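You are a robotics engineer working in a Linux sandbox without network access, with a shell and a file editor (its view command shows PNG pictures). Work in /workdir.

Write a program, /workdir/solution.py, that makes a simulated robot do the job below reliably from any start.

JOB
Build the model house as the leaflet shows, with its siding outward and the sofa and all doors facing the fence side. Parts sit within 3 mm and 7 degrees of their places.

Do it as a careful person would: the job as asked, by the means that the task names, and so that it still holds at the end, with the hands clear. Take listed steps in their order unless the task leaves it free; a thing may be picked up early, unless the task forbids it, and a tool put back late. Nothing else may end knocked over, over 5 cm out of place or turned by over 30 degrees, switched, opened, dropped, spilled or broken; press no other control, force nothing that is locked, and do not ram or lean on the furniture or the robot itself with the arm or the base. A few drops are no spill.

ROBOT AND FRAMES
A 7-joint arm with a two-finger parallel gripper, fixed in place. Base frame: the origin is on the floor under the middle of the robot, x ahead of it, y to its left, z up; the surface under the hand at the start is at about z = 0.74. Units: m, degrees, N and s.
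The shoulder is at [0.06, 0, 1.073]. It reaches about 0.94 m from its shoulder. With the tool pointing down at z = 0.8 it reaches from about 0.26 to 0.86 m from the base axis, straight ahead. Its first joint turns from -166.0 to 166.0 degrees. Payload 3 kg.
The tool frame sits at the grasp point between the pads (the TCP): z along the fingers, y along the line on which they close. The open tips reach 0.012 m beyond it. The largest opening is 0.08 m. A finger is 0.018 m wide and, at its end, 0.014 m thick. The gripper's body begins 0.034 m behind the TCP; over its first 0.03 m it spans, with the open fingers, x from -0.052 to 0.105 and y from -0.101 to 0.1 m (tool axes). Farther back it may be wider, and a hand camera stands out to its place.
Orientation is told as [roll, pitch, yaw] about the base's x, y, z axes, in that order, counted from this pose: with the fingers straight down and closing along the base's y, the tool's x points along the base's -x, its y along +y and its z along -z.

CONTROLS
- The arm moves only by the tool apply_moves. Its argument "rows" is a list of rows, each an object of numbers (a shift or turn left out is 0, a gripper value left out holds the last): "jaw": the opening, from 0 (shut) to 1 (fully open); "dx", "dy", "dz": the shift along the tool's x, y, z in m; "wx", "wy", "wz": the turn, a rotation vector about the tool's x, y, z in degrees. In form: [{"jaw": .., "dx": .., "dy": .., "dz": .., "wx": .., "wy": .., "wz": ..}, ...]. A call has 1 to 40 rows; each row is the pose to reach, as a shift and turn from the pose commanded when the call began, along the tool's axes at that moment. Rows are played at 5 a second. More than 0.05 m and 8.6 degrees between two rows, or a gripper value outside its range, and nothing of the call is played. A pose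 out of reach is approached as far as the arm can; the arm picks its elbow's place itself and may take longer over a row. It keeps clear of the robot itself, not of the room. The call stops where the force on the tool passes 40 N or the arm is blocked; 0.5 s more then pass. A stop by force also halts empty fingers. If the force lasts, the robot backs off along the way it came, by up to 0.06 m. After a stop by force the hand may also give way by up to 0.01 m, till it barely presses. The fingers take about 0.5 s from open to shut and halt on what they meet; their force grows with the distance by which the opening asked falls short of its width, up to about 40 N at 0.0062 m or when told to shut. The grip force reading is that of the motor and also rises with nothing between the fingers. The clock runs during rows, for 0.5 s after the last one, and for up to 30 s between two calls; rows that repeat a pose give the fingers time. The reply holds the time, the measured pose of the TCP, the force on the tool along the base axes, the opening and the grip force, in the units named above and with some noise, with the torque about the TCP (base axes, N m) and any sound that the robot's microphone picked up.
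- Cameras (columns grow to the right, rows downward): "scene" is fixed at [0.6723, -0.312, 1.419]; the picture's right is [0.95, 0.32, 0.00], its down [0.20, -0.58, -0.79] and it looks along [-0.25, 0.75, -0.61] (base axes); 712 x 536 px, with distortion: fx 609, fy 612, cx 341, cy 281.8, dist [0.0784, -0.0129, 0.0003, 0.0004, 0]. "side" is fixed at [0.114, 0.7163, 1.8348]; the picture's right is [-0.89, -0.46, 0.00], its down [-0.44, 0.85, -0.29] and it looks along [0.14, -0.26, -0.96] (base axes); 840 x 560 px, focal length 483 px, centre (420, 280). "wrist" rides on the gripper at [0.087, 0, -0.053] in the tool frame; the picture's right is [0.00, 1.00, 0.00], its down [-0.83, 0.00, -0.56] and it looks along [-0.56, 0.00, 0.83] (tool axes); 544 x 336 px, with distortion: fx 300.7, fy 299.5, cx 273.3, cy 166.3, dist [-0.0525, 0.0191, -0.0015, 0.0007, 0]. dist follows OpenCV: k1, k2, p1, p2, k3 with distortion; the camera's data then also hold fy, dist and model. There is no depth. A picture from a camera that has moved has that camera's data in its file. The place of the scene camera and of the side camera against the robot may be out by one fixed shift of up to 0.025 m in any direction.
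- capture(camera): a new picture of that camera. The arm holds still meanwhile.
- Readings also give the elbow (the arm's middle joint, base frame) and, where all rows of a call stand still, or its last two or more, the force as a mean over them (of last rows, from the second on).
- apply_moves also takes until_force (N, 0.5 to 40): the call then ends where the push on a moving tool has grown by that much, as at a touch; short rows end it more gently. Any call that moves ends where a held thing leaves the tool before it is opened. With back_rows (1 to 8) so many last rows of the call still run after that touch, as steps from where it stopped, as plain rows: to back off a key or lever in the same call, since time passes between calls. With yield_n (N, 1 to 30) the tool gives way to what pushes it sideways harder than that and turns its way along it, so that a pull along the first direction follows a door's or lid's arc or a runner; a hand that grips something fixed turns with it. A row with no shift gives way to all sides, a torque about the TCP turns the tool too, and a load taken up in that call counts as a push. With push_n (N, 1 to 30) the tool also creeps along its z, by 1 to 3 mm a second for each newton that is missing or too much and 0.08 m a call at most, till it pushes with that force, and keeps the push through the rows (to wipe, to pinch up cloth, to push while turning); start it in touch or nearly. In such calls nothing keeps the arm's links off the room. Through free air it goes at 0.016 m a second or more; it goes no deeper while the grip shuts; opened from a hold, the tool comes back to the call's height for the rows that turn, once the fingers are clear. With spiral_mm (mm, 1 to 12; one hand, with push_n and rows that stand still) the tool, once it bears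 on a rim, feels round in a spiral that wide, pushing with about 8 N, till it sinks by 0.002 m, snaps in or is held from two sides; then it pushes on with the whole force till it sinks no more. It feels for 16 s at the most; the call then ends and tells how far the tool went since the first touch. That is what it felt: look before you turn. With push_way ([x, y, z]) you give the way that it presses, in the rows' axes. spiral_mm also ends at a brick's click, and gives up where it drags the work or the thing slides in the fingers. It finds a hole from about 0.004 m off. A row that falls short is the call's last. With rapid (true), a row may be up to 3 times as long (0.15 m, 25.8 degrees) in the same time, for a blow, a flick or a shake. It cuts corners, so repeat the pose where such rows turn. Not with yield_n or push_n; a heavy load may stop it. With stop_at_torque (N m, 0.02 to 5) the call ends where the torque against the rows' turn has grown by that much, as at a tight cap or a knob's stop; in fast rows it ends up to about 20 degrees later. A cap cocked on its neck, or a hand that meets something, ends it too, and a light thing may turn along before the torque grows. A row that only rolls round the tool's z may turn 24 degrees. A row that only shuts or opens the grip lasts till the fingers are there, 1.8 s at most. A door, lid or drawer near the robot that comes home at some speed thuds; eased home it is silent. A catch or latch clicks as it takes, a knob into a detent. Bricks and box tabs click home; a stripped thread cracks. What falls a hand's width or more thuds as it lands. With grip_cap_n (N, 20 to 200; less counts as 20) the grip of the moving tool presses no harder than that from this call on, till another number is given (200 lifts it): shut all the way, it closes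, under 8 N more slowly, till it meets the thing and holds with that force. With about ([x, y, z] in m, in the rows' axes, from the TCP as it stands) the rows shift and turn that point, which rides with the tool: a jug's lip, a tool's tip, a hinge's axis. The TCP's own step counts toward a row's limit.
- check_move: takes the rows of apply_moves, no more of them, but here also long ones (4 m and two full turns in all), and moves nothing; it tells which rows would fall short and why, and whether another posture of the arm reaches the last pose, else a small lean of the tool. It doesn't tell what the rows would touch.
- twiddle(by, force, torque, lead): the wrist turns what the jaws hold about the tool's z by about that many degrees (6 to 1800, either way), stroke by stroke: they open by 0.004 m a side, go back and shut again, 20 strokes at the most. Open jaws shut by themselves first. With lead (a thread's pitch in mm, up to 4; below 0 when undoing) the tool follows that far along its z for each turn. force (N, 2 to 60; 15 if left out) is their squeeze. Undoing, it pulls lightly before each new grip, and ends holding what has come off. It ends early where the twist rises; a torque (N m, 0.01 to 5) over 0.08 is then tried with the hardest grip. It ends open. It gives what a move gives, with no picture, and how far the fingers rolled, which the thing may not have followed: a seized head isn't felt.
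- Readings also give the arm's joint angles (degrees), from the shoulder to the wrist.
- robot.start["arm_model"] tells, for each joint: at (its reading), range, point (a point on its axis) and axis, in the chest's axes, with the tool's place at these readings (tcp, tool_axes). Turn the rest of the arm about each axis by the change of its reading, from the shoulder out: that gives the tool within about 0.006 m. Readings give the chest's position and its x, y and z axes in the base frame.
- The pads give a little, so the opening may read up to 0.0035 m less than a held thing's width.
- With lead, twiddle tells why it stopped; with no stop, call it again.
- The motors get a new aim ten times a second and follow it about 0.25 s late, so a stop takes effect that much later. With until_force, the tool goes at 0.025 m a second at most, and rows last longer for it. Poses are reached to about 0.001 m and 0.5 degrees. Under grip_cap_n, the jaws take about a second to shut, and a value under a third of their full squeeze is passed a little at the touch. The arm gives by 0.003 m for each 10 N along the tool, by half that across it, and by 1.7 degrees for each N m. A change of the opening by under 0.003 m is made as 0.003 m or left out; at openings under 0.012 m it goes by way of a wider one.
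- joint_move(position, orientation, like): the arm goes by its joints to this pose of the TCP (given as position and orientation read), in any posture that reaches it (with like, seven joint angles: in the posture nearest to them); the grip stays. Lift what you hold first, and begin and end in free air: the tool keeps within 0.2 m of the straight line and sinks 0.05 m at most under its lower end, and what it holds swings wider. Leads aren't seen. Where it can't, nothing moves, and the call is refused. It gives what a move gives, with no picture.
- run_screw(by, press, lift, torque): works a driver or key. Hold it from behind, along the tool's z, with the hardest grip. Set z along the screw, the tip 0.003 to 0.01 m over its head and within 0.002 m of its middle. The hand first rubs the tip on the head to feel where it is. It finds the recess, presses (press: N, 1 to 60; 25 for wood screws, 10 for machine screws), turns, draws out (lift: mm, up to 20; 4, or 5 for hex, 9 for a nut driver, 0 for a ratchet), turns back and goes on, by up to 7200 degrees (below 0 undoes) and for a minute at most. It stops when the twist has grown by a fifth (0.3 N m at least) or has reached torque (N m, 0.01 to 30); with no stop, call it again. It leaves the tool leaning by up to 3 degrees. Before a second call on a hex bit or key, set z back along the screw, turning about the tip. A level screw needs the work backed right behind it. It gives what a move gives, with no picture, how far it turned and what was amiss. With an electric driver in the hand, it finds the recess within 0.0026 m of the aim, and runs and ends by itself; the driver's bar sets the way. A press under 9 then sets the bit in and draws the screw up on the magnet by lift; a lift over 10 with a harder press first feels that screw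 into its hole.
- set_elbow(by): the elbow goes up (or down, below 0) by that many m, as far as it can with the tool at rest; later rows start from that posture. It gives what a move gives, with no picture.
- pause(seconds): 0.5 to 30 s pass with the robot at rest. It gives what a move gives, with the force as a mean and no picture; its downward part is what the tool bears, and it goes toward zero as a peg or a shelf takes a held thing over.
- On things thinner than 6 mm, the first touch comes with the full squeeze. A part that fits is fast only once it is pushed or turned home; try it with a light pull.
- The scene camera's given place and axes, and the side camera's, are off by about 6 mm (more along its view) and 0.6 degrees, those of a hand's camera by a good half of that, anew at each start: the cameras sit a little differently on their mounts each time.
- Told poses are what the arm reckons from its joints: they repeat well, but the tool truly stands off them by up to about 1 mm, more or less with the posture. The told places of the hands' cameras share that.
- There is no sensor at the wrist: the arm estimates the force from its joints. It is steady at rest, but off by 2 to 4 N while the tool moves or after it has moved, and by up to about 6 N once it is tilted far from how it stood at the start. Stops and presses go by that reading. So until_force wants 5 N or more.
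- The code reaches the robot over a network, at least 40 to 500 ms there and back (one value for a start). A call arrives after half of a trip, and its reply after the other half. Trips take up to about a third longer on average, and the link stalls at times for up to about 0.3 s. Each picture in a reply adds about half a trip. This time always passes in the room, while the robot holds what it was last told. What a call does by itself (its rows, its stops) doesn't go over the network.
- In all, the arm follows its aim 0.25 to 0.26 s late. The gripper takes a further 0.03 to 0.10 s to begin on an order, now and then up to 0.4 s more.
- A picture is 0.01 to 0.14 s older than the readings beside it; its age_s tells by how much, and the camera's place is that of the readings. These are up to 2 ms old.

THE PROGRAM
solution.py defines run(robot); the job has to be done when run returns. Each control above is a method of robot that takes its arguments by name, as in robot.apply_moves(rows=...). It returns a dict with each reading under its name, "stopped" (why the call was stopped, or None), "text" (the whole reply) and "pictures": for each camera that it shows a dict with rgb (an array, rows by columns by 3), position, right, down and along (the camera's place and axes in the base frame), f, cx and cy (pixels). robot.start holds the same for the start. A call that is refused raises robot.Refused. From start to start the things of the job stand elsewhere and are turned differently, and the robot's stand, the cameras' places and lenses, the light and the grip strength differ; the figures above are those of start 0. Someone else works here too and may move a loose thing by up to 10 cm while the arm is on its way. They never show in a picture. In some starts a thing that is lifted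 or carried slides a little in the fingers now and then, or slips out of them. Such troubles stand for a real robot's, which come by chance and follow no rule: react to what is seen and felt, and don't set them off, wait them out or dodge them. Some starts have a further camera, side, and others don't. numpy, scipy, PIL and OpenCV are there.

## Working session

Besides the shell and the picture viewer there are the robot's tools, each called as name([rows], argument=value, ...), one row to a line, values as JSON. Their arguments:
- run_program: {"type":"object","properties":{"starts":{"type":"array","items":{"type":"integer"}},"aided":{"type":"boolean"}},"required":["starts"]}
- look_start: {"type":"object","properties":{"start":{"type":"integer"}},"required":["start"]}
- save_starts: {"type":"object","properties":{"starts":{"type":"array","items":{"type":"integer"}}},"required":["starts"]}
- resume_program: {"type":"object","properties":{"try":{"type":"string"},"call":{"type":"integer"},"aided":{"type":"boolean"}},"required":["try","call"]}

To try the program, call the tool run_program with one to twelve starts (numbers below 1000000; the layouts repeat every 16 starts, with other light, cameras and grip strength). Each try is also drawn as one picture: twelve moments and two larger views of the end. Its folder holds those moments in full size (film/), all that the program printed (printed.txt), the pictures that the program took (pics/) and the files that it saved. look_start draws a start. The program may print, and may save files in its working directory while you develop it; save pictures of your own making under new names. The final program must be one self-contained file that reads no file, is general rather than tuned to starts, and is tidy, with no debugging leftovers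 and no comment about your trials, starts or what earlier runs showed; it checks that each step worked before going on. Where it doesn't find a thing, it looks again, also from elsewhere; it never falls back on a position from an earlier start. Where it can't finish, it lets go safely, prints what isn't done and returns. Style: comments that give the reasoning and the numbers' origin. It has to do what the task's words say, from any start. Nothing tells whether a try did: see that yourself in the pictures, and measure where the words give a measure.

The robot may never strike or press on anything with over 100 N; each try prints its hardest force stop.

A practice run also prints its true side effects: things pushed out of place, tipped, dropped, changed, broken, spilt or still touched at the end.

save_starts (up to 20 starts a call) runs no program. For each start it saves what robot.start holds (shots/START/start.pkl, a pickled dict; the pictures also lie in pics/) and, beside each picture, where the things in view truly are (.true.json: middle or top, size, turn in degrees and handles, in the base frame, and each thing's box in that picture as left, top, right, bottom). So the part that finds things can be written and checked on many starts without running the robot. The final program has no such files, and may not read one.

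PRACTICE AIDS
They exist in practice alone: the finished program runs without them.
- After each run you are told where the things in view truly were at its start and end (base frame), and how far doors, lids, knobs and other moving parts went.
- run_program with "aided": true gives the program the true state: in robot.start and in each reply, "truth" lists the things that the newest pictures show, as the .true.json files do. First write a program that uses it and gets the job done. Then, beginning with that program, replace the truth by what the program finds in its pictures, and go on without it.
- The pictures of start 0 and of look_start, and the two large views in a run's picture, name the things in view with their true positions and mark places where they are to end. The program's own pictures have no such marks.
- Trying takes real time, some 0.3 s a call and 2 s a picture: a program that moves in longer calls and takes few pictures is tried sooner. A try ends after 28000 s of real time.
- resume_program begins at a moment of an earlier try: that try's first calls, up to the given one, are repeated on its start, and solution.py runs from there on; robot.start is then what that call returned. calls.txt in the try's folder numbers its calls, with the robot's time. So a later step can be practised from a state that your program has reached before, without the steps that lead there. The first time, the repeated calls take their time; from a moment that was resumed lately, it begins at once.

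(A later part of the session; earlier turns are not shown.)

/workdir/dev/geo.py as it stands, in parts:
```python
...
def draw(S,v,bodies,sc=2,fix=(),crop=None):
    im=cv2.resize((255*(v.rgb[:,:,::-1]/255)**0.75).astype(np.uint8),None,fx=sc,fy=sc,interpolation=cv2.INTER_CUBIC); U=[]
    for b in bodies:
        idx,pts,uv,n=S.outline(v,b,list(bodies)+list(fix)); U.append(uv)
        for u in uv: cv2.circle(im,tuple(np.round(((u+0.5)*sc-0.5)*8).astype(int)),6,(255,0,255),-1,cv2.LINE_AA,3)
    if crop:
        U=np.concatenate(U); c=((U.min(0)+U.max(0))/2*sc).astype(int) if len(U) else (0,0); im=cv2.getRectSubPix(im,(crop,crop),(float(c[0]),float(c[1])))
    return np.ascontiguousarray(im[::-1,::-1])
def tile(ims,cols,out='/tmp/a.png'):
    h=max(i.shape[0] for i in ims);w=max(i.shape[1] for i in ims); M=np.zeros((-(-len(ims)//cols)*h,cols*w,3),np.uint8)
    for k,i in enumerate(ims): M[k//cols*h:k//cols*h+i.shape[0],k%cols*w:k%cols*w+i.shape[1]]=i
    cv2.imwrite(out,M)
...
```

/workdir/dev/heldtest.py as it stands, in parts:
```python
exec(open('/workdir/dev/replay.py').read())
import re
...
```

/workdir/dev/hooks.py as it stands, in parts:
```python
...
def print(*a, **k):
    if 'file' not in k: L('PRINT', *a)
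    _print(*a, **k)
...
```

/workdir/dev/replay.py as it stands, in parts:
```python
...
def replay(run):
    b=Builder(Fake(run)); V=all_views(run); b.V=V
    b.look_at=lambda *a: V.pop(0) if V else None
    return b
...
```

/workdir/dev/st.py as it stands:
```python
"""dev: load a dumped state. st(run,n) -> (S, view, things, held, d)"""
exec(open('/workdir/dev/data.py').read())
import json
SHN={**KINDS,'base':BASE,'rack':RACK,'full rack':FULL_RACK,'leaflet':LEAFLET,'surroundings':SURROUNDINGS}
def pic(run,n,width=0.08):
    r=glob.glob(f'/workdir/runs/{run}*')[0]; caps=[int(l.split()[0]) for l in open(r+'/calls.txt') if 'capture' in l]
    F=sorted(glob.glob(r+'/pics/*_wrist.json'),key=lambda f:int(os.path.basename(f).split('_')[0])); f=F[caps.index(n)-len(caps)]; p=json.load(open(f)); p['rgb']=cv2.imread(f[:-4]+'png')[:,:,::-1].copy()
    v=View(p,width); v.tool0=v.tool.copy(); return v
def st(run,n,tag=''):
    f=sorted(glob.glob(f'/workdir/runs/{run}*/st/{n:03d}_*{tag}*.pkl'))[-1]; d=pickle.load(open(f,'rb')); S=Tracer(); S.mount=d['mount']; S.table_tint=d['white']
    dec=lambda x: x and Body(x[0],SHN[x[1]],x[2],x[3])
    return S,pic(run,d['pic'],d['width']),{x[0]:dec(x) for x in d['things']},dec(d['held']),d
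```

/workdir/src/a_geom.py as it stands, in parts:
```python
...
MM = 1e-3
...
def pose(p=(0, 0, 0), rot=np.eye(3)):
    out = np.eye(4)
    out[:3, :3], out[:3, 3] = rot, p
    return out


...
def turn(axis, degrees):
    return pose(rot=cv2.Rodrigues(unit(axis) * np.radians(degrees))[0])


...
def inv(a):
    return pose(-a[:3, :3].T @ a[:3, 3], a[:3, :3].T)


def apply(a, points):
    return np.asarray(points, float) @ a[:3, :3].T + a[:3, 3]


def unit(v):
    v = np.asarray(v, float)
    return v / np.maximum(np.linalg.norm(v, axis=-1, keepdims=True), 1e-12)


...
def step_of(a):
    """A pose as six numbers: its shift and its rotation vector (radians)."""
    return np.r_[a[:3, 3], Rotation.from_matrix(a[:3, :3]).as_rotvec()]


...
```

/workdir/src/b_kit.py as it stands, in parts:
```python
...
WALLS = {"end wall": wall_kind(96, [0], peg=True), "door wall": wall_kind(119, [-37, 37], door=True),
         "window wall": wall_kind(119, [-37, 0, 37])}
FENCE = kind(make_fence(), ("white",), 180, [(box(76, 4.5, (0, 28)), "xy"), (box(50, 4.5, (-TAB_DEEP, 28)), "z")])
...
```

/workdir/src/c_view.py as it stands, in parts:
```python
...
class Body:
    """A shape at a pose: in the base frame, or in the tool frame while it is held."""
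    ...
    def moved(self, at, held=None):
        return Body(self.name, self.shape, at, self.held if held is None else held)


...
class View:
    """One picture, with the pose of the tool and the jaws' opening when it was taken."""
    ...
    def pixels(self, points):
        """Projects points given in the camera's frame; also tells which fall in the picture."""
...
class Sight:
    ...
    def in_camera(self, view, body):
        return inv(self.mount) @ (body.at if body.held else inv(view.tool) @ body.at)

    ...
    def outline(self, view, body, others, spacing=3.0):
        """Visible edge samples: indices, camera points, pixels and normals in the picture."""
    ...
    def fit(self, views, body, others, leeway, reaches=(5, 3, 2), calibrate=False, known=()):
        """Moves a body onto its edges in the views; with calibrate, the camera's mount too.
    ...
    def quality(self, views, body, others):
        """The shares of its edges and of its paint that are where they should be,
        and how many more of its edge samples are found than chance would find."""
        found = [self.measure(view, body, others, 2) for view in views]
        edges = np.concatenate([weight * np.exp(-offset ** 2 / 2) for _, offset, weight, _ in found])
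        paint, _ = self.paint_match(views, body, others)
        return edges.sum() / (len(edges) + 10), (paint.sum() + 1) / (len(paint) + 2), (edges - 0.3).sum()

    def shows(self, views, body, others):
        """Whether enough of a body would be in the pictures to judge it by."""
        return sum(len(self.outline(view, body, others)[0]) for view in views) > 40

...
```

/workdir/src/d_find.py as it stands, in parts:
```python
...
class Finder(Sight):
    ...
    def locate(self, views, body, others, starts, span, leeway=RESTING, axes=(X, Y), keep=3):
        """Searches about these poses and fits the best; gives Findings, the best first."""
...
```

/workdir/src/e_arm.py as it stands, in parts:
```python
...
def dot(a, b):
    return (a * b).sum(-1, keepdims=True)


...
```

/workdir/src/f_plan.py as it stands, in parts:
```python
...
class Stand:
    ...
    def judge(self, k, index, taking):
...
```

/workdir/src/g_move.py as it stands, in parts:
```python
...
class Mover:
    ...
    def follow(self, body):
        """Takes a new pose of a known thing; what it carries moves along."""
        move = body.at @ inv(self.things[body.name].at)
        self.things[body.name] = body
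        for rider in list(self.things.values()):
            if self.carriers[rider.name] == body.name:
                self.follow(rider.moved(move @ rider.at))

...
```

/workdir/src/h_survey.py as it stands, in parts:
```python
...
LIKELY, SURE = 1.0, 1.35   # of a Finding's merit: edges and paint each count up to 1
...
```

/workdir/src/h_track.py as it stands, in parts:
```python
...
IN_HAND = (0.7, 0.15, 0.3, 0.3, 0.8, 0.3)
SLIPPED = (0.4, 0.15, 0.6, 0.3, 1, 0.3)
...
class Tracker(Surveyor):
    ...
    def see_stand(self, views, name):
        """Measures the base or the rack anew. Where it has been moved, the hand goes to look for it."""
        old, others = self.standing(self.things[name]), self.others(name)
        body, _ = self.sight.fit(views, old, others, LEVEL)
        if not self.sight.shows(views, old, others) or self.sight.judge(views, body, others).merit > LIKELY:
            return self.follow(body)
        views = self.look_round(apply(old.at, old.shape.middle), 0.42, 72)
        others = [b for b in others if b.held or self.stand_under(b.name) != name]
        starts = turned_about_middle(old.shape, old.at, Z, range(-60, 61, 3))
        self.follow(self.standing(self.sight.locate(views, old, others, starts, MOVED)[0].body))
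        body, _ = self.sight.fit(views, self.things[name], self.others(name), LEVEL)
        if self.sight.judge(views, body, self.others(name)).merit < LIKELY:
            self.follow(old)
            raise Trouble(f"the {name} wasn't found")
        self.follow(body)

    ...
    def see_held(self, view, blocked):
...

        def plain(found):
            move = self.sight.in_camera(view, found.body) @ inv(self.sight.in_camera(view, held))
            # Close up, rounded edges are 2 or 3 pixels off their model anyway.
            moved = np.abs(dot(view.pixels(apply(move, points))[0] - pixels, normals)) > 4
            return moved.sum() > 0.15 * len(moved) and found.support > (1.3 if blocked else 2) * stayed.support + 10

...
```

```bash
cd /workdir; sed -n 78,134p runs/024_start199/log.txt | grep -v set_elbow | cut -c1-150; grep -n "^1[3-9][0-9] " runs/024_start199/calls.log | sed -n 5,32p | cut -c1-190 | sed -E 's/\[[-0-9., ]+\] (None|the.*)$/\1/'
```

```text
[126 299s cpu77] TAKE wall 4 c0.7 w6 a256 at [ 0.  0. 57.] lean -0 j7 -37 up [0. 0. 1.]
[130 310s cpu78]   see_part e0.94 p0.79 0.1 0.0 0.1 0.6 -0.2 -0.2 
[132 315s cpu78]   push10 ok at-end [-0.3 -0.3  0.2] F [1.4 2.  0.3]
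[135 320s cpu78]   taken w 5.2 off -0.1 0.0 0.3 0.0 0.3 0.0
[137 326s cpu79]   see_held e0.83 p0.67 0.1 -0.1 -0.0 -0.1 -0.6 -0.1  
[137 326s cpu79]   see_stand base e0.92 p0.75 -0.0 -0.2 0.1 -0.1 -0.0 -0.0
[139 335s cpu79]   push5 ok at-end [0.1 0.  0.3] F [ 0.5  1.6 -0.8]
[140 338s cpu79]   push5 STOP at-end [0.1 0.6 7.8] F [-1.   1.3 -0.8]
[141 338s cpu80]   see_held e0.53 p0.67 -0.2 0.2 0.2 0.2 -0.3 -0.0  
[149 353s cpu88]   STAND SOUGHT base e0.67 p0.18 0.0 0.0 -0.1 0.1 -0.0 -0.0
[152 369s cpu90]   see_held e0.62 p0.64 1.5 0.0 0.3 -0.0 -0.4 -0.0  
[152 369s cpu90]   see_stand base e0.92 p0.75 -0.0 -0.1 -0.0 -0.1 0.0 0.0
[154 375s cpu90]   push5 STOP at-end [-1.5  1.7 52.3] F [-0.1  1.  -1. ]
[155 375s cpu91]   see_held e0.62 p0.67 -0.1 0.0 0.2 -0.0 0.0 -0.0  
[155 375s cpu91]   see_stand base e0.92 p0.67 0.1 0.0 0.0 0.0 -0.0 0.0
[157 380s cpu91]   push5 STOP at-end [-2.1  1.9 51.6] F [-1.2  1.5 -0.4]
[158 380s cpu92]   see_held e0.64 p0.63 0.3 -0.0 0.2 -0.0 -0.5 -0.0  
[158 380s cpu92]   see_stand base e0.91 p0.66 -0.3 -0.0 0.3 -0.0 -0.1 0.0
[160 386s cpu92]   push5 STOP at-end [-3.8  3.9 50.9] F [ 0.8  0.7 -2.1]
[161 386s cpu93]   see_held e0.60 p0.67 -0.4 0.0 0.1 0.0 -0.8 -0.0  
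[161 386s cpu93]   see_stand base e0.92 p0.67 0.3 0.1 -0.2 0.1 0.1 -0.1
[161 386s cpu93] PRINT window wall: it doesn't go in
[161 386s cpu95]   TO rack [  0. -68.] up [0. 0. 1.] lean -0
[162 395s cpu95] GO ROUND
[164 398s cpu95]   call joint_move  stopped: None [] F [1.0, 2.0, -2.2] w 0.005 j [82.5, 0.9, 16.8, 107.2, -0.3, 72.0, -26.8] 
[166 401s cpu96]   see_held e0.41 p0.64 0.6 0.1 0.3 0.1 0.2 0.0  
[166 401s cpu96]   see_stand rack e0.94 p0.80 -2.6 0.4 0.1 -0.1 0.0 -0.8
[168 405s cpu96]   push5 STOP at-end [-0.1  0.1  4.6] F [-0.1  2.  -0.9]
[169 405s cpu97]   see_held e0.48 p0.67 0.6 0.0 0.2 0.0 -1.0 0.1  
[169 405s cpu97]   see_stand rack e0.93 p0.82 0.0 0.1 -0.1 -0.0 -0.0 -0.0
[171 409s cpu97]   push5 STOP at-end [-0.   0.8  5.4] F [ 0.1  0.9 -0.2]
[172 409s cpu98]   see_held e0.68 p0.70 0.0 0.0 0.1 0.0 -0.1 0.1  
[172 409s cpu98]   see_stand rack e0.93 p0.82 -0.3 0.1 0.1 0.0 0.0 -0.0
[174 414s cpu98]   push5 STOP at-end [-0.1  1.3  5. ] F [-0.5  1.  -0.6]
[175 414s cpu99]   see_held e0.70 p0.77 -0.1 0.1 0.1 0.1 -0.2 -0.1  
[175 414s cpu99]   see_stand rack e0.93 p0.83 -0.0 0.0 -0.1 -0.0 -0.0 -0.0
[177 417s cpu99]   push5 STOP at-end [-0.3 -0.7  4.8] F [ 1.5  0.9 -2.2]
[178 417s cpu100]   see_held e0.48 p0.68 -0.0 -0.1 0.2 -0.1 0.1 0.0  
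[178 417s cpu100]   see_stand rack e0.93 p0.83 0.2 -0.4 0.1 0.0 -0.0 0.0
[180 421s cpu100]   push5 STOP at-end [0.  0.  4.5] F [0.7 2.2 0.4]
[181 421s cpu101]   see_held e0.48 p0.68 -0.0 -0.1 0.2 -0.1 -0.0 0.1  
[181 421s cpu101]   see_stand rack e0.93 p0.82 -0.0 0.3 0.0 0.0 0.0 0.0
[181 421s cpu101] PRINT window wall: it doesn't go in
[181 421s cpu103]   TO None [-175. -270.] up [0. 0. 1.] lean -0
[183 427s cpu104]   see_held e0.48 p0.71 -0.0 -0.0 0.2 0.1 -0.2 -0.1  
[185 431s cpu104]   push5 STOP at-end [ 0.1 -0.2  4.2] F [-0.2  1.1  1.3]
[190 438s cpu105]   PLACED wall 4 e0.86 p0.78 -1.3 0.9 0.1 0.4 -0.2 -0.0 
[190 438s cpu105] TAKE wall 4 c0.6 w6 a256 at [ 0.  0. 53.] lean -0 j7 -184 up [0. 0. 1.]
[195 450s cpu106]   see_part e0.83 p0.69 -1.3 -0.0 -0.0 -0.0 0.0 -0.0 
[197 455s cpu106]   push10 ok at-end [ 0.7 -0.1 -0.1] F [-0.2  0.1  0.1]
[200 460s cpu106]   taken w 5.9 off 0.1 0.0 -0.1 0.0 -0.1 0.0
[202 465s cpu107]   see_held e0.79 p0.56 0.3 -0.1 0.0 -0.1 0.1 0.0  
[202 465s cpu107]   see_stand base e0.92 p0.52 -0.6 -0.2 -0.2 0.0 -0.0 -0.0
[204 474s cpu107]   push5 ok at-end [-0.3  0.2 -0. ] F [0.3 1.4 0.3]
[205 478s cpu107]   push5 ok at-end [0.1 0.4 2.5] F [-0.7  0.2  2.4]
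[210 485s cpu107]   see_stand base e0.87 p0.56 0.2 0.5 0.3 -0.1 -0.0 0.1
[210 485s cpu109]   PLACED wall 4 e0.83 p0.82 -0.1 -0.1 0.3 -0.2 -0.5 0.0 
93:135 apply_moves {'grip_cap_n': 200} 4 [0.0733, 0.6812, 0.8595] [-0.5, 0.2, 125.6] [1.0, 0.9, -3.1] 0.0052 38.9 None
94:136 apply_moves {} 25 [0.3552, 0.5897, 0.9125] [0.1, -4.3, -43.4] [0.3, 0.5, -1.5] 0.0052 39.1 None
95:138 apply_moves {} 5 [0.3559, 0.5901, 0.8922] [-0.2, -3.7, -43.3] [-0.4, 1.6, -1.3] 0.0052 39.0 None
96:139 apply_moves {'until_force': 5} 26 [0.3564, 0.5891, 0.8281] [0.1, 0.4, -43.7] [0.5, 1.6, -0.8] 0.0052 38.9 None
97:140 apply_moves {'until_force': 5} 14 [0.3564, 0.5897, 0.8221] [0.0, 0.4, -43.7] [-1.0, 1.3, -0.8] 0.0052 38.8 [66.8, 38.5, -3.8, 101.4, 4.3, 40.1, 104.2] stopped in row 10: the force on 
98:142 apply_moves {} 9 [0.2985, 0.502, 1.0743] [0.0, 16.1, -21.6] [0.5, 1.6, -1.9] 0.0052 39.0 None
99:144 apply_moves {} 13 [0.3235, 0.4279, 1.0736] [-0.1, 16.0, 58.4] [-0.3, 1.4, -2.1] 0.0052 38.9 None
100:146 apply_moves {} 13 [0.4011, 0.4389, 1.0737] [0.2, 16.3, 138.2] [-0.4, 1.0, -2.6] 0.0052 38.5 None
101:148 apply_moves {} 13 [0.4038, 0.5171, 1.0739] [-0.1, 16.6, -141.7] [0.8, 0.6, -1.7] 0.0052 39.2 None
102:150 apply_moves {} 22 [0.3726, 0.5631, 0.9712] [-3.2, -5.7, 51.9] [-0.3, 1.4, -1.7] 0.0052 38.8 None
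103:151 apply_moves {} 13 [0.355, 0.5905, 0.9123] [0.0, -3.5, -43.3] [1.1, 0.0, 0.0] 0.0052 38.6 None
104:153 apply_moves {} 5 [0.3556, 0.5895, 0.8934] [0.1, -3.0, -43.7] [1.4, 0.7, -2.4] 0.0052 38.7 None
105:154 apply_moves {'until_force': 5} 26 [0.3557, 0.59, 0.8805] [0.1, -3.1, -43.8] [-0.1, 1.0, -1.0] 0.0052 38.5 [83.2, 34.8, -21.6, 100.8, 12.4, 47.9, 100.4] stopped in row 7: the force on
106:156 apply_moves {} 4 [0.3553, 0.5895, 0.8922] [0.1, -3.0, -43.8] [0.0, 1.5, -3.0] 0.0052 39.4 None
107:157 apply_moves {'until_force': 5} 26 [0.355, 0.5903, 0.8801] [0.2, -3.4, -43.9] [-1.2, 1.5, -0.4] 0.0052 39.0 [83.2, 34.9, -21.6, 100.6, 12.1, 47.9, 100.9] stopped in row 8: the force o
108:159 apply_moves {} 4 [0.3552, 0.5904, 0.8938] [0.3, -2.9, -43.9] [0.3, 1.4, -2.9] 0.0052 38.8 None
109:160 apply_moves {'until_force': 5} 26 [0.3531, 0.5922, 0.8797] [0.0, -1.8, -43.8] [0.8, 0.7, -2.1] 0.0052 39.1 [82.2, 34.7, -20.4, 100.8, 13.3, 47.6, 99.8] stopped in row 9: the force on
110:162 apply_moves {} 27 [-0.0366, 0.6034, 0.8625] [0.4, 0.9, 126.2] [-1.1, 1.1, 0.1] 0.005 39.1 None
111:163 apply_moves {} 9 [-0.0298, 0.561, 1.1392] [0.1, 0.1, 126.1] [0.8, 2.5, -2.8] 0.005 38.7 None
112:164 joint_move {'position': [-0.03008746854945124, 0.5579123538659355, 1.1394128463179234], 'orientation': [0.0, 0.0, 126.29941988887086], 'like': [99.17251669244345, 0.7400699903280463,
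113:165 apply_moves {} 9 [-0.0369, 0.603, 0.8557] [0.0, 2.0, 126.6] [1.3, 0.1, -1.5] 0.005 39.5 None
114:167 apply_moves {} 5 [-0.0384, 0.606, 0.8359] [0.1, 2.2, 125.6] [0.4, 1.4, -0.5] 0.005 39.3 None
115:168 apply_moves {'until_force': 5} 5 [-0.0383, 0.6063, 0.8317] [0.1, 2.2, 125.6] [-0.1, 2.0, -0.9] 0.005 39.1 [86.5, 32.5, 13.2, 111.0, -12.6, 39.8, -17.9] stopped in row 4: the force on
116:170 apply_moves {} 1 [-0.0383, 0.6066, 0.837] [0.2, 3.2, 125.7] [0.0, 0.6, -2.1] 0.005 39.1 None
117:171 apply_moves {'until_force': 5} 6 [-0.0385, 0.6075, 0.8326] [0.2, 3.1, 125.6] [0.1, 0.9, -0.2] 0.005 38.7 [86.7, 32.9, 13.2, 109.9, -12.8, 41.4, -17.7] stopped in row 5: the force on 
118:173 apply_moves {} 1 [-0.0384, 0.6072, 0.8359] [0.2, 3.2, 125.6] [-0.1, 1.0, -1.8] 0.005 39.3 None
119:174 apply_moves {'until_force': 5} 5 [-0.0387, 0.6082, 0.8325] [0.2, 3.1, 125.6] [-0.5, 1.0, -0.6] 0.005 38.9 [86.6, 33.0, 13.3, 109.8, -12.9, 41.5, -17.7] stopped in row 5: the force on
120:176 apply_moves {} 1 [-0.038, 0.6076, 0.8364] [0.8, 3.5, 125.7] [0.2, 0.1, -3.6] 0.005 39.0 None
```

```bash
cd /workdir; cat dev/replay.py | head -70; ls runs/024_start199/st | tr '\n' ' ' | cut -c1-900; ls runs/024_start199/pics | head -5
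```

```text
"""dev: offline survey from a run's recorded pictures"""
exec(open('/workdir/dev/st.py').read())
for _m in sorted(glob.glob('/workdir/src/[g-z]_*.py')): exec(compile(open(_m).read(),_m,'exec'),globals())
def all_views(run):
    r=glob.glob(f'/workdir/runs/{run}*')[0]; return [pic(run,int(l.split()[0])) for l in open(r+'/calls.txt') if 'capture' in l]
class Fake:
    class Refused(Exception): pass
    def __init__(s,run):
        k=int(run.split('start')[1])%16; s.start=pickle.load(open(f'/workdir/shots/{k}/start.pkl','rb')); s.start.setdefault('stopped',None)
def offline(run,n=None,tag=''):
    """a Builder in the dumped state n of a run"""
    b=Builder(Fake(run))
    if n is not None:
        f=sorted(glob.glob(f'/workdir/runs/{run}*/st/{n:03d}_*{tag}*.pkl'))[0]; d=pickle.load(open(f,'rb')); dec=lambda x: x and Body(x[0],SHN[x[1]],x[2],x[3])
        b.things={x[0]:dec(x) for x in d['things']}; b.carriers=d['carriers']; b.held=dec(d['held']); b.sight.mount=d['mount']; b.sight.table_tint=d['white']
        b.table=d['table']; b.used=b.built={'base':'base','rack':'rack',**d['built']}; b.arm.aim=d['aim']; b.arm.at=d['at']; b.arm.width=d['width']; b.arm.skew=d['skew']; b.unknown=TALLEST['loose part']; b.views=[]; b.d=d
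        b.top=Body('table',TABLE_TOP,d['top'] if 'top' in d else b.things['leaflet'].at@shift(0,-0.09)); b.put(Body('surroundings',SURROUNDINGS,b.top.at))
    return b
def replay(run):
    b=Builder(Fake(run)); V=all_views(run); b.V=V
    b.look_at=lambda *a: V.pop(0) if V else None
    return b
def mosaic(b,views,frame,xr=(-0.8,0.8),yr=(-0.75,0.4),res=0.003):
    xs,ys=np.meshgrid(np.arange(*xr,res),np.arange(yr[1],yr[0],-res)); P=apply(frame,np.c_[xs.ravel(),ys.ravel(),0*xs.ravel()]); P[:,2]=b.table
    out=np.zeros((len(P),3)); best=np.full(len(P),9.)
    for v in views:
        q=apply(inv(v.tool@b.sight.mount),P); uv,ok=v.pixels(q); ok&=uv[:,1]<FINGER_ROW; dist=np.linalg.norm(q,axis=1); ok&=dist<best
        out[ok]=sample(v.rgb,uv[ok]); best[ok]=dist[ok]
    im=np.ascontiguousarray((255*(out.reshape(xs.shape+(3,))[:,:,::-1]/255)**0.75).astype(np.uint8))
    px=lambda p:(np.c_[(apply(inv(frame),p)[:,0]-xr[0])/res,(yr[1]-apply(inv(frame),p)[:,1])/res]).astype(np.int32)
    return im,px
def fake_slots(b):
    b.slots=[(Place('rack',(*s,0,y),8),l*MM) for s,l in zip(RACK_FENCE_SLOTS+RACK_WALL_SLOTS,(76,76,119,96,96,119)) for y in (0,180)]
def find_state(run,tag): return int(os.path.basename(sorted(glob.glob(f'/workdir/runs/{run}/st/*{tag}*.pkl'))[0])[:3])
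def leg_text(b,r):
    if not r: return 'NO WAY'
    c,leg,place=r; g=leg.grasp; T=[a@h.like@g.tool for a,h in ((leg.start.at,leg.take),(b.goal(place),Stand(leg.start.moved(b.goal(place)),b.room(leg.start.name)).hold(leg.index,False)))]
    return 'total %.1f leg %.1f w%.0f a%d at %s lean %.0f/%.0f -> %s %s up %s'%(c,leg.cost,g.width/MM,g.area,np.round(g.tool[:3,3]/MM),*[np.degrees(np.arccos(-t[2,2]*0.99999))*(1 if t[2,0]>0 else -1) for t in T],place.carrier,np.round(place.at[:2,3]/MM),np.round(place.rest[2,:3],1))
030_do_sofa.pkl 030_survey.pkl 034_part.pkl 041_held.pkl 049_do_heater.pkl 049_placed.pkl 053_part.pkl 060_held.pkl 068_do_left_wall.pkl 068_placed.pkl 072_part.pkl 079_held.pkl 087_do_right_wall.pkl 087_placed.pkl 091_part.pkl 098_held.pkl 107_do_door_wall.pkl 107_placed.pkl 111_part.pkl 118_held.pkl 126_do_window_wall.pkl 126_placed.pkl 130_part.pkl 137_held.pkl 141_held.pkl 152_held.pkl 155_held.pkl 158_held.pkl 161_held.pkl 166_held.pkl 169_held.pkl 172_held.pkl 175_held.pkl 178_held.pkl 181_held.pkl 183_held.pkl 190_do_window_wall.pkl 190_placed.pkl 195_part.pkl 202_held.pkl 210_placed.pkl 218_do_garage.pkl 224_part.pkl 231_held.pkl 239_placed.pkl 247_do_attic_floor.pkl 252_part.pkl 259_held.pkl 267_do_garage_roof.pkl 267_placed.pkl 272_part.pkl 281_held.pkl 289_do_house_roof.pkl 289_placed.pkl 293_part.pkl 300_held.pkl 308_do_pool.pkl 308_placed.pkl 312_part.pkl 319_held.pkl 327_do
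000_scene.json
000_scene.png
000_side.json
000_side.png
000_wrist.json
```

```bash
cd /workdir; cat dev/st.py; grep -n "def draw\|def tile" -A12 dev/geo.py | head -40
```

```text
"""dev: load a dumped state. st(run,n) -> (S, view, things, held, d)"""
exec(open('/workdir/dev/data.py').read())
import json
SHN={**KINDS,'base':BASE,'rack':RACK,'full rack':FULL_RACK,'leaflet':LEAFLET,'surroundings':SURROUNDINGS}
def pic(run,n,width=0.08):
    r=glob.glob(f'/workdir/runs/{run}*')[0]; caps=[int(l.split()[0]) for l in open(r+'/calls.txt') if 'capture' in l]
    F=sorted(glob.glob(r+'/pics/*_wrist.json'),key=lambda f:int(os.path.basename(f).split('_')[0])); f=F[caps.index(n)-len(caps)]; p=json.load(open(f)); p['rgb']=cv2.imread(f[:-4]+'png')[:,:,::-1].copy()
    v=View(p,width); v.tool0=v.tool.copy(); return v
def st(run,n,tag=''):
    f=sorted(glob.glob(f'/workdir/runs/{run}*/st/{n:03d}_*{tag}*.pkl'))[-1]; d=pickle.load(open(f,'rb')); S=Tracer(); S.mount=d['mount']; S.table_tint=d['white']
    dec=lambda x: x and Body(x[0],SHN[x[1]],x[2],x[3])
    return S,pic(run,d['pic'],d['width']),{x[0]:dec(x) for x in d['things']},dec(d['held']),d
50:def draw(S,v,bodies,sc=2,fix=(),crop=None):
51-    im=cv2.resize((255*(v.rgb[:,:,::-1]/255)**0.75).astype(np.uint8),None,fx=sc,fy=sc,interpolation=cv2.INTER_CUBIC); U=[]
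52-    for b in bodies:
53-        idx,pts,uv,n=S.outline(v,b,list(bodies)+list(fix)); U.append(uv)
54-        for u in uv: cv2.circle(im,tuple(np.round(((u+0.5)*sc-0.5)*8).astype(int)),6,(255,0,255),-1,cv2.LINE_AA,3)
55-    if crop:
56-        U=np.concatenate(U); c=((U.min(0)+U.max(0))/2*sc).astype(int) if len(U) else (0,0); im=cv2.getRectSubPix(im,(crop,crop),(float(c[0]),float(c[1])))
57-    return np.ascontiguousarray(im[::-1,::-1])
58:def tile(ims,cols,out='/tmp/a.png'):
59-    h=max(i.shape[0] for i in ims);w=max(i.shape[1] for i in ims); M=np.zeros((-(-len(ims)//cols)*h,cols*w,3),np.uint8)
60-    for k,i in enumerate(ims): M[k//cols*h:k//cols*h+i.shape[0],k%cols*w:k%cols*w+i.shape[1]]=i
61-    cv2.imwrite(out,M)
62-def rectify(S,v,at,xr,yr,res=0.2,plane='xy',c=0):
63-    xs,ys=np.meshgrid(np.arange(xr[0],xr[1],res),np.arange(yr[1],yr[0],-res)); o=np.full(xs.size,float(c))
64-    P={'xy':np.c_[xs.ravel(),ys.ravel(),o],'xz':np.c_[xs.ravel(),o,ys.ravel()],'yz':np.c_[o,xs.ravel(),ys.ravel()]}[plane]*MM
65-    uv,_=v.pixels(apply(inv(S.mount)@inv(v.tool)@at,P))
66-    return cv2.remap(v.rgb,uv.reshape(xs.shape+(2,)).astype(np.float32),None,cv2.INTER_CUBIC)
67-def steps(S,v,at,a,b,thr=3):
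68-    """colour steps on the segment a-b (mm, body frame), averaged over given parallel offsets"""
69-    a=np.array(a,float);b=np.array(b,float); L=np.linalg.norm(b-a); t=np.arange(0,L,0.05); P=a+t[:,None]*(b-a)/L
70-    uv,_=v.pixels(apply(inv(S.mount)@inv(v.tool)@at,P*MM)); f=sample(cv2.GaussianBlur(v.rgb,(0,0),0.7),uv)
```

```bash
cd /workdir; python - <<'EOF'
import sys; sys.path.insert(0,'.')
from dev.ed import *
sub('dev/st.py',"def pic(run,n,width=0.08):","def pic(run,n,width=0.08,ahead=0.0):")
sub('dev/st.py',"v=View(p,width);","v=View(p,width,ahead);")
sub('dev/st.py',"pic(run,d['pic'],d['width'])","pic(run,d['pic'],d['width'],d.get('ahead',0))")
EOF
cat > dev/show.py <<'EOF'
"""show.py scale cols RUN:n ... : dumped states drawn over their pictures -> /tmp/a.png"""
import sys
exec(open('/workdir/dev/replay.py').read())
sc,cols=float(sys.argv[1]),int(sys.argv[2]); ims=[]
for a in sys.argv[3:]:
    r,n=a.split(':'); S,v,T,h,d=st(r,int(n))
    im=draw(S,v,[b for b in [*T.values(),h] if b and b.name not in('surroundings','leaflet')],sc); cv2.putText(im,a,(4,14),0,0.5,(0,255,255),1); ims.append(im)
tile(ims,cols)
EOF
python dev/show.py 1.3 2 024_start199:141 024_start199:155 024_start199:169 024_start199:183 024_start200:41 024_start200:78
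```

```text
(no output)
```

View /tmp/a.png

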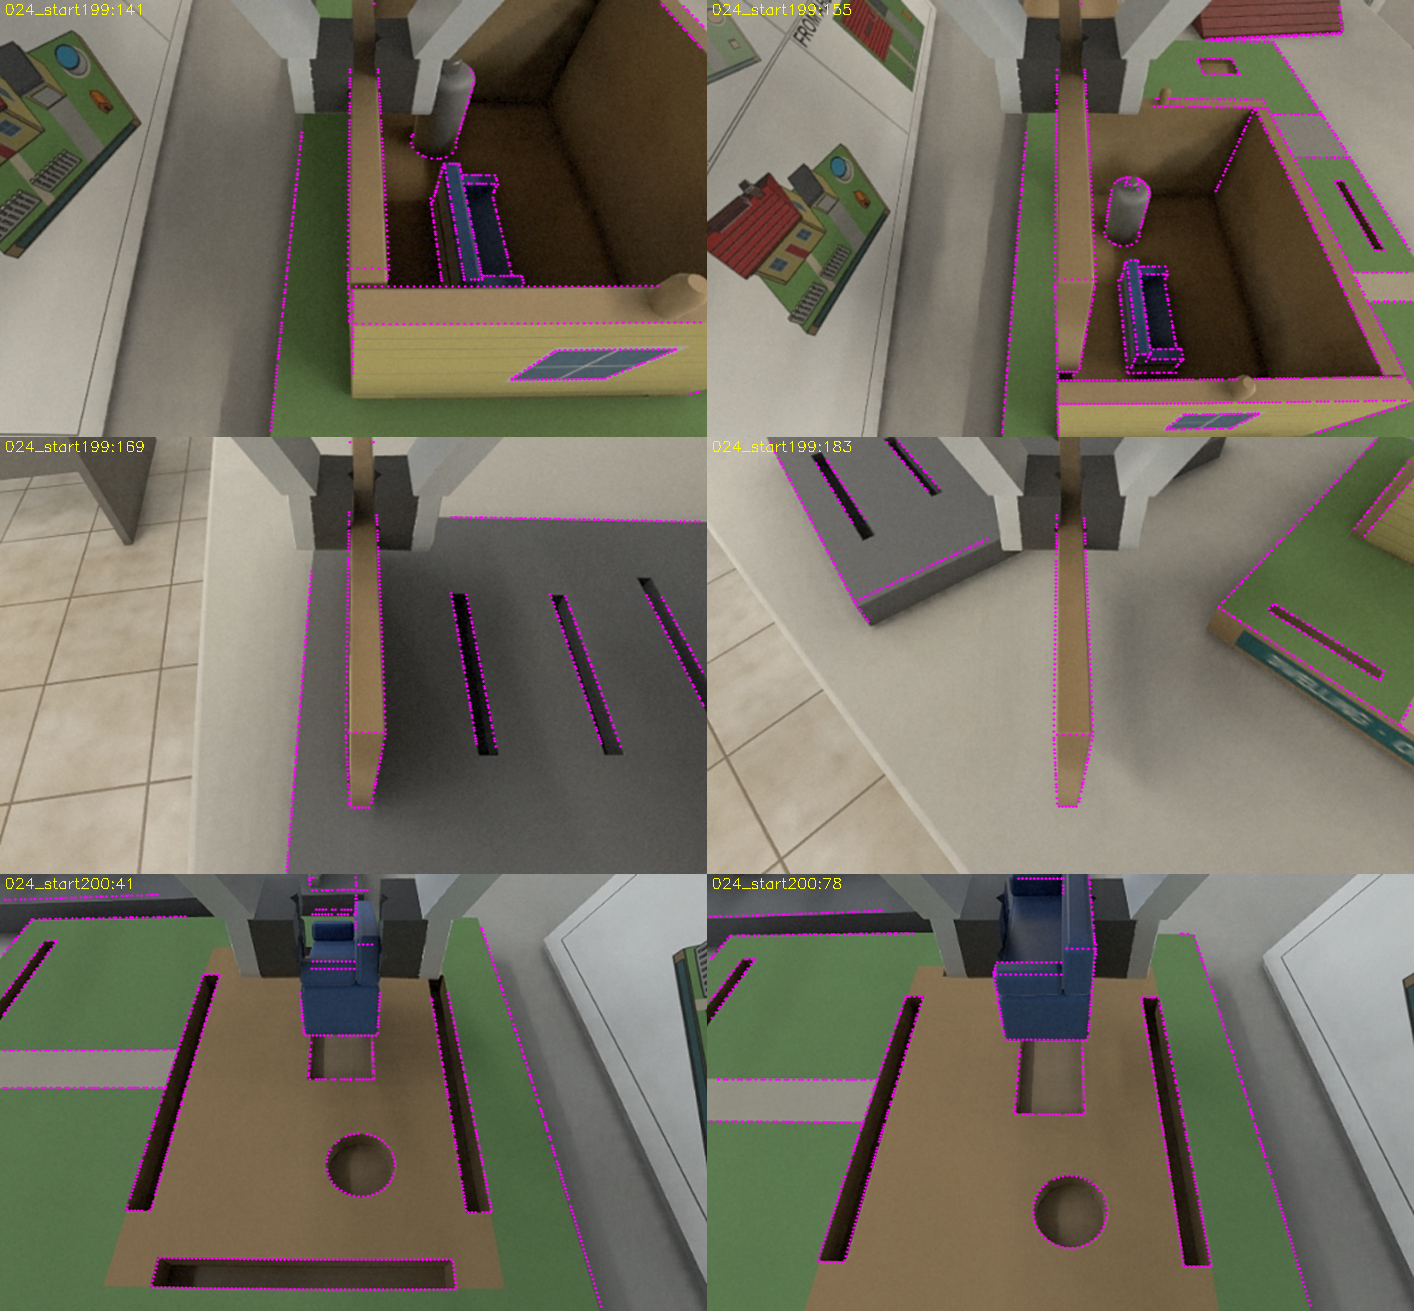

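```bash
cd /workdir; cat > /tmp/t1.py <<'EOF'
exec(open('/workdir/dev/replay.py').read())
run='024_start199'
S,v,T,h0,d=st(run,137)
import copy
for n in (137,141,152,155,161,166,169,172,183):
    S,v,T,h,d=st(run,n); others=list(T.values()); out=[]
    for piv,lee in ((0,IN_HAND),(1,IN_HAND),(1,(0.5,0.15,0.3,0.3,2.5,0.3))):
        sh=copy.copy(h0.shape)
        if piv: sh.middle=apply(inv(h0.at),[0,0,0.003])
        fh=sh.first_hit; sh.first_hit=h0.shape.first_hit
        b,sp=S.fit([v],Body(h0.name,sh,h0.at,True),others,lee,(5,3,2)); b=Body(h0.name,h0.shape,b.at,True)
        s=step_of(b.at@inv(h0.at)); q=S.quality([v],b,others)
        out.append('x%.1f z%.1f a%.1f e%.2f'%(s[0]*1e3,s[2]*1e3,np.degrees(s[4]),q[0]))
    s=step_of(h.at@inv(h0.at)); print(n,'run: x%.1f z%.1f a%.1f |'%(s[0]*1e3,s[2]*1e3,np.degrees(s[4])),' | '.join(out))
EOF
python /tmp/t1.py; cat runs/02[24]_start*/log.txt | grep -h "see_stand\|SOUGHT" | awk '{for(i=1;i<=NF;i++) if($i ~ /^e[0-9]/){e=substr($i,2);p=substr($(i+1),2); m=e+(p<1.7*e?p:1.7*e); if(m<1.2) print $(i-2),$(i-1),e,p}}' | sort | head -30
```

```text
137 run: x-0.0 z0.0 a0.0 | x0.0 z-0.0 a-0.0 e0.84 | x0.0 z-0.0 a-0.0 e0.83 | x0.0 z-0.0 a-0.0 e0.83
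141 run: x-0.2 z0.2 a-0.3 | x-0.3 z0.2 a-0.3 e0.53 | x-0.4 z0.2 a-0.6 e0.55 | x0.2 z0.1 a-3.9 e0.78
152 run: x1.2 z0.4 a-0.7 | x0.9 z0.3 a-0.1 e0.58 | x0.6 z0.2 a0.2 e0.57 | x0.2 z0.2 a0.8 e0.56
155 run: x1.2 z0.6 a-0.7 | x1.3 z0.3 a-0.7 e0.58 | x0.7 z0.3 a0.0 e0.56 | x0.5 z0.3 a0.3 e0.54
161 run: x1.1 z1.0 a-1.9 | x-0.1 z0.2 a-0.6 e0.49 | x-0.1 z0.2 a-0.9 e0.51 | x0.5 z0.2 a-3.8 e0.64
166 run: x1.7 z1.2 a-1.8 | x0.3 z0.1 a0.4 e0.48 | x0.2 z0.1 a0.5 e0.48 | x0.2 z0.1 a0.5 e0.48
169 run: x2.3 z1.4 a-2.8 | x0.6 z0.2 a-0.3 e0.49 | x0.5 z0.2 a-0.2 e0.50 | x0.5 z0.2 a-0.2 e0.50
172 run: x2.3 z1.6 a-2.9 | x0.3 z0.1 a0.2 e0.40 | x0.2 z0.1 a0.2 e0.51 | x0.2 z0.1 a0.2 e0.51
183 run: x2.1 z2.2 a-3.1 | x-0.2 z0.1 a0.4 e0.47 | x-0.1 z0.1 a0.3 e0.48 | x-0.2 z0.1 a0.5 e0.49
SOUGHT base 0.44 0.61
SOUGHT base 0.67 0.18
see_stand rack 0.00 0.50
see_stand rack 0.00 0.50
see_stand rack 0.43 0.77
```

```bash
cd /workdir; cat > /tmp/t2.py <<'EOF'
exec(open('/workdir/dev/replay.py').read())
import sys
def trial(S,v,held,others,at):
    up=unit(at[2,:3]*[1,0,1]); idx,points,pixels,normals=S.outline(v,held,others)
    stayed=S.judge([v],S.fit([v],held,others,IN_HAND,(4,2))[0],others); out=[]
    for height in (-7*MM,0,7*MM):
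        starts=[pose(height*up)@turn(Y,a)@held.at for a in range(-12,13,3)]
        out.append(S.locate([v],held,others,starts,4*MM,SLIPPED,(up,0.1*np.cross(Y,up)),1)[0])
    for a in (-6,-3,3,6):
        out.append(S.judge([v],S.fit([v],held.moved(turn(Y,a)@held.at),others,(0.4,.15,.3,.3,1.5,.3),(4,2))[0],others))
    def txt(f):
        move=S.in_camera(v,f.body)@inv(S.in_camera(v,held)); mv=np.abs(dot(v.pixels(apply(move,points))[0]-pixels,normals)); s=step_of(f.body.at@inv(held.at))
        return 'x%.1f z%.1f a%.1f e%.2f s%.0f m4 %.2f m1.5 %.2f'%(s[0]*1e3,s[2]*1e3,np.degrees(s[4]),f.edges,f.support,(mv>4).mean(),(mv>1.5).mean())
    return stayed,max(out[:3],key=lambda f:f.support),max(out[3:],key=lambda f:f.support),txt
h0=st('024_start199',137)[3]
for n in (141,152,155,161,166,169,183):
    S,v,T,h,d=st('024_start199',n,'held'); a,b,c,txt=trial(S,v,h0,list(T.values()),d['at']); print(n,txt(a)[-31:],'|',txt(b),'|',txt(c))
for r in sorted(glob.glob('/workdir/runs/02[24]_start*')):
    run=os.path.basename(r)
    for f in sorted(glob.glob(r+'/st/*_held.pkl')):
        n=int(os.path.basename(f)[:3]); S,v,T,h,d=st(run,n,'held')
        if h.shape in WALLS.values() or h.shape is FENCE:
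            a,b,c,txt=trial(S,v,h,list(T.values()),d['at']); best=max(b,c,key=lambda f:f.support)
            if best.support>1.15*a.support+5: print(run,n,h.name,'e%.2f s%.0f'%(a.edges,a.support),'|',txt(b),'|',txt(c))
EOF
python /tmp/t2.py
```

```text
141 0.3 e0.53 s32 m4 0.00 m1.5 0.00 | x0.8 z6.8 a1.6 e0.84 s59 m4 0.06 m1.5 0.48 | x0.3 z0.1 a-3.7 e0.78 s60 m4 0.06 m1.5 0.28
152 0.1 e0.58 s48 m4 0.04 m1.5 0.08 | x1.4 z3.4 a-1.6 e0.76 s74 m4 0.04 m1.5 0.38 | x0.2 z0.1 a-3.2 e0.66 s58 m4 0.08 m1.5 0.20
155 0.1 e0.56 s46 m4 0.04 m1.5 0.08 | x0.0 z3.1 a-1.8 e0.79 s80 m4 0.04 m1.5 0.37 | x0.5 z0.2 a-2.3 e0.66 s60 m4 0.04 m1.5 0.19
161 0.5 e0.49 s32 m4 0.00 m1.5 0.01 | x-0.2 z6.0 a-1.2 e0.79 s73 m4 0.04 m1.5 0.35 | x0.6 z0.2 a-4.9 e0.68 s60 m4 0.04 m1.5 0.30
166 0.5 e0.48 s32 m4 0.00 m1.5 0.04 | x-0.5 z9.7 a-1.3 e0.82 s78 m4 0.30 m1.5 0.38 | x0.8 z0.2 a-7.4 e0.55 s40 m4 0.14 m1.5 0.44
169 0.4 e0.52 s39 m4 0.00 m1.5 0.00 | x-1.1 z9.1 a-3.0 e0.83 s80 m4 0.26 m1.5 0.44 | x0.5 z0.1 a-3.7 e0.53 s37 m4 0.08 m1.5 0.21
183 0.4 e0.47 s31 m4 0.00 m1.5 0.04 | x1.2 z10.8 a-4.3 e0.76 s69 m4 0.29 m1.5 0.36 | x-0.2 z0.0 a-2.6 e0.50 s33 m4 0.08 m1.5 0.08
024_start199 141 wall 4 e0.56 s34 | x-0.4 z0.0 a-6.0 e0.79 s56 m4 0.05 m1.5 0.21 | x0.4 z0.1 a-3.7 e0.79 s60 m4 0.05 m1.5 0.09
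024_start199 161 wall 4 e0.64 s53 | x-0.8 z4.9 a1.4 e0.75 s69 m4 0.00 m1.5 0.04 | x-0.1 z0.0 a-2.7 e0.69 s62 m4 0.04 m1.5 0.04
024_start199 166 wall 4 e0.41 s20 | x-1.5 z6.4 a0.2 e0.78 s76 m4 0.04 m1.5 0.31 | x0.2 z0.1 a-6.3 e0.62 s50 m4 0.08 m1.5 0.25
024_start199 169 wall 4 e0.50 s33 | x-1.3 z3.7 a0.6 e0.72 s67 m4 0.00 m1.5 0.00 | x0.1 z0.1 a-6.2 e0.65 s53 m4 0.08 m1.5 0.27
024_start199 172 wall 4 e0.68 s61 | x-0.7 z2.1 a0.3 e0.80 s79 m4 0.00 m1.5 0.00 | x0.0 z0.1 a-5.9 e0.65 s52 m4 0.08 m1.5 0.44
024_start199 178 wall 4 e0.49 s32 | x-1.8 z5.1 a0.9 e0.84 s85 m4 0.00 m1.5 0.05 | x0.1 z0.1 a-6.2 e0.69 s58 m4 0.08 m1.5 0.23
024_start199 181 wall 4 e0.49 s32 | x-2.4 z4.5 a-1.1 e0.86 s85 m4 0.04 m1.5 0.24 | x-0.2 z0.0 a-5.8 e0.68 s58 m4 0.08 m1.5 0.21
024_start199 183 wall 4 e0.49 s31 | x-1.7 z3.9 a1.0 e0.75 s70 m4 0.00 m1.5 0.06 | x-0.2 z0.0 a-5.7 e0.65 s53 m4 0.08 m1.5 0.37
024_start199 378 fence 1 e0.62 s61 | x-1.4 z5.2 a15.3 e0.71 s74 m4 0.14 m1.5 0.18 | x-0.3 z-0.0 a-1.0 e0.72 s78 m4 0.00 m1.5 0.00
024_start205 306 fence 2 e0.52 s42 | x0.8 z-5.7 a5.0 e0.62 s68 m4 0.25 m1.5 0.34 | x0.4 z-0.3 a0.4 e0.53 s43 m4 0.00 m1.5 0.00
```

```bash
cd /workdir; cat > /tmp/t3.py <<'EOF'
exec(open('/tmp/t2.py').read().split("h0=st(")[0])
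import collections
N=collections.Counter()
for r in sorted(glob.glob('/workdir/runs/02[24]_start*')+glob.glob('/workdir/runs/01[89]_start*')):
    run=os.path.basename(r)
    for f in sorted(glob.glob(r+'/st/*_held.pkl')):
        n=int(os.path.basename(f)[:3])
        try: S,v,T,h,d=st(run,n,'held')
        except Exception as e: continue
        if run=='024_start199' and 140<n<190: continue
        kind_=[k for k,s in SHN.items() if s is h.shape][0]; N[kind_]+=1
        a,b,c,txt=trial(S,v,h,list(T.values()),d['at']); best=max(b,c,key=lambda f:f.support)
        if best.support>1.2*a.support+5: print(kind_,run,n,'e%.2f s%.0f'%(a.edges,a.support),'|',txt(best),'r%.2f'%((best.support-5)/max(a.support,1)),flush=True)
print(N)
EOF
ls runs | sed 's/_start.*//' | uniq -c | tr '\n' ' '; timeout 570 python /tmp/t3.py | sort
```

```text
      1 002       1 003       1 004       1 005       1 006       1 007      12 008       1 009       1 010       2 011       2 012       1 013       2 014       1 015       1 016       8 017       4 018       2 019      12 020       1 021       5 022       5 024 Counter({'garage': 75, 'doghouse': 61, 'fence': 54, 'end wall': 34, 'sofa': 21, 'door wall': 20, 'window wall': 19, 'heater': 17, 'attic floor': 17, 'house roof': 17, 'pool': 16, 'garage roof': 13, 'chimney': 13})
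chimney 024_start200 366 e0.67 s32 | x0.3 z0.1 a-0.5 e0.83 s45 m4 0.00 m1.5 0.00 r1.24
doghouse 018_start0 240 e0.63 s29 | x0.2 z0.1 a2.6 e0.71 s48 m4 0.00 m1.5 0.00 r1.51
doghouse 018_start0 242 e0.72 s32 | x0.2 z0.0 a2.3 e0.77 s49 m4 0.00 m1.5 0.00 r1.39
doghouse 018_start3 225 e0.32 s4 | x0.2 z-0.2 a-2.1 e0.45 s13 m4 0.00 m1.5 0.00 r2.03
doghouse 018_start3 228 e0.28 s2 | x0.2 z-0.2 a-2.1 e0.46 s14 m4 0.00 m1.5 0.00 r3.74
doghouse 018_start3 260 e0.62 s17 | x0.3 z-0.2 a-1.6 e0.64 s27 m4 0.00 m1.5 0.00 r1.33
doghouse 018_start3 263 e0.20 s-1 | x0.3 z-0.2 a-2.4 e0.42 s11 m4 0.00 m1.5 0.00 r6.29
doghouse 018_start3 266 e0.21 s-1 | x0.3 z-0.2 a-2.4 e0.42 s11 m4 0.00 m1.5 0.00 r6.49
doghouse 018_start3 268 e0.40 s7 | x0.4 z-0.2 a-2.2 e0.46 s15 m4 0.00 m1.5 0.00 r1.29
doghouse 018_start5 222 e0.56 s24 | x0.3 z-1.6 a12.1 e0.64 s53 m4 0.74 m1.5 0.83 r2.02
doghouse 018_start5 224 e0.63 s27 | x0.2 z0.1 a2.5 e0.69 s40 m4 0.00 m1.5 0.00 r1.30
doghouse 022_start31 331 e0.48 s12 | x0.3 z0.2 a4.0 e0.57 s29 m4 0.00 m1.5 0.00 r1.95
doghouse 024_start196 275 e0.64 s30 | x0.2 z0.1 a2.5 e0.69 s42 m4 0.00 m1.5 0.00 r1.23
doghouse 024_start196 277 e0.64 s28 | x0.3 z0.2 a4.9 e0.68 s39 m4 0.00 m1.5 0.00 r1.20
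fence 024_start205 306 e0.52 s42 | x0.8 z-5.7 a5.0 e0.62 s68 m4 0.25 m1.5 0.34 r1.50
garage 024_start200 209 e0.57 s51 | x0.6 z-0.1 a1.7 e0.63 s76 m4 0.00 m1.5 0.10 r1.39
house roof 018_start0 202 e0.53 s85 | x0.2 z-0.9 a0.7 e0.78 s173 m4 0.00 m1.5 0.35 r1.98
house roof 018_start3 176 e0.59 s106 | x1.2 z-1.2 a0.7 e0.77 s171 m4 0.04 m1.5 0.38 r1.57
house roof 022_start28 277 e0.44 s56 | x0.5 z-1.0 a0.7 e0.63 s127 m4 0.00 m1.5 0.39 r2.18
house roof 022_start29 243 e0.54 s87 | x0.6 z-1.1 a0.7 e0.70 s148 m4 0.00 m1.5 0.34 r1.65
house roof 022_start31 288 e0.43 s52 | x1.1 z-1.3 a0.7 e0.65 s129 m4 0.02 m1.5 0.51 r2.39
house roof 024_start196 232 e0.56 s96 | x1.0 z-1.0 a0.4 e0.71 s152 m4 0.00 m1.5 0.26 r1.53
house roof 024_start200 274 e0.61 s113 | x0.3 z-0.6 a0.5 e0.80 s180 m4 0.00 m1.5 0.19 r1.55
sofa 018_start0 42 e0.56 s43 | x-0.1 z-0.1 a2.6 e0.74 s77 m4 0.00 m1.5 0.56 r1.67
sofa 018_start5 43 e0.52 s40 | x-0.2 z-0.0 a2.9 e0.77 s82 m4 0.00 m1.5 0.55 r1.93
sofa 022_start31 47 e0.57 s39 | x0.1 z0.1 a2.5 e0.74 s62 m4 0.00 m1.5 0.00 r1.48
```

```bash
cd /workdir; cat > /tmp/e3.py <<'EOF'
from dev.ed import *
sub('src/h_track.py', '''        def plain(found):
            move =''', '''        def plain(found):
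            if held.shape in WALLS.values():   # seen edge on it hardly seems to move, but its edges are sharp
                return found.support > 1.3 * stayed.support + 10
            move =''')
sub('src/h_track.py', '''        if not self.sight.shows(views, old, others) or self.sight.judge(views, body, others).merit > LIKELY:
            return self.follow(body)
''', '''        found = self.sight.judge(views, body, others)
        # Close over the house, the little paint in view lies in its shadow.
        if found.merit > LIKELY or found.edges > 0.6 or not self.sight.shows(views, old, others):
            return self.follow(body)
''')
EOF
PYTHONPATH=. python /tmp/e3.py; cat dev/x_drop.py; grep -h "trace" runs/02[01]_start*/log.txt | grep -c .; for r in runs/02[01]_start*; do grep -H "trace \(fence\|wall\)" $r/log.txt | grep -v "up \[ *-*0.[0-9]* *-*0.[0-9]* *1" | awk 'NR%2==0' | cut -c6-140 | head -3; done | head -30
```

```text
# dev experiment: lets each part go once, somewhere on its carry, to exercise the recovery
_dice = np.random.default_rng(int(abs(hash(float(time.time()))) % 1e6)); _dropped = set()
_travel = Mover.travel
def _dropping_travel(s, target, opening=None):
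    if not s.held or s.held.name in _dropped or not _DROP(s.held.name): return _travel(s, target, opening)
    _dropped.add(s.held.name); path = s.way_to(target)
    if not path: return _travel(s, target, opening)
    play = s.arm.play; share = _dice.uniform(0, 1.1)
    def cut(poses, opening=None, **o):
        k = min(int(share * len(poses)), len(poses) - 1); start = s.arm.aim; poses = poses[:k + 2]
        rows = [dict(zip(("dx", "dy", "dz", "wx", "wy", "wz"), map(float, np.r_[q[:3], np.degrees(q[3:])]))) for q in (step_of(inv(start) @ p) for p in poses)]
        for r in rows[k:]: r['jaw'] = min(1.0, (s.arm.width + 0.012) / 0.08)
        s.arm.note(s.arm.robot.apply_moves(rows=rows)); s.arm.aim = poses[-1] if not s.arm.stopped else s.arm.at; s.arm.gripping = False
        L('TEST DROP', s.held.name, 'share %.2f' % share, np.round(apply(s.arm.at @ s.held.at, s.held.shape.middle), 3)); s.arm.play = play
        raise Trouble('it slipped out of the fingers')
    s.arm.play = cut; s.arm.go(path)
Mover.travel = _dropping_travel
_DROP = lambda name: True
_insist0 = Builder.insist
def _go_on(s, step):
    try: return _insist0(s, step)
    except (Trouble, KeyError) as t:
        L('GAVE UP', step.name, t); _dump(s, 'gaveup')
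        if s.held: s.finish(); s.held = None
        s.lost.clear(); return 1
Builder.insist = _go_on
17
020_start15/log.txt:[102 252s cpu99]   trace wall 2 ['2.61 e0.82 p0.79', '2.61 e0.82 p0.79', '2.04 e0.77 p0.79', '0.70 e0.75 p0.28'] [0
```

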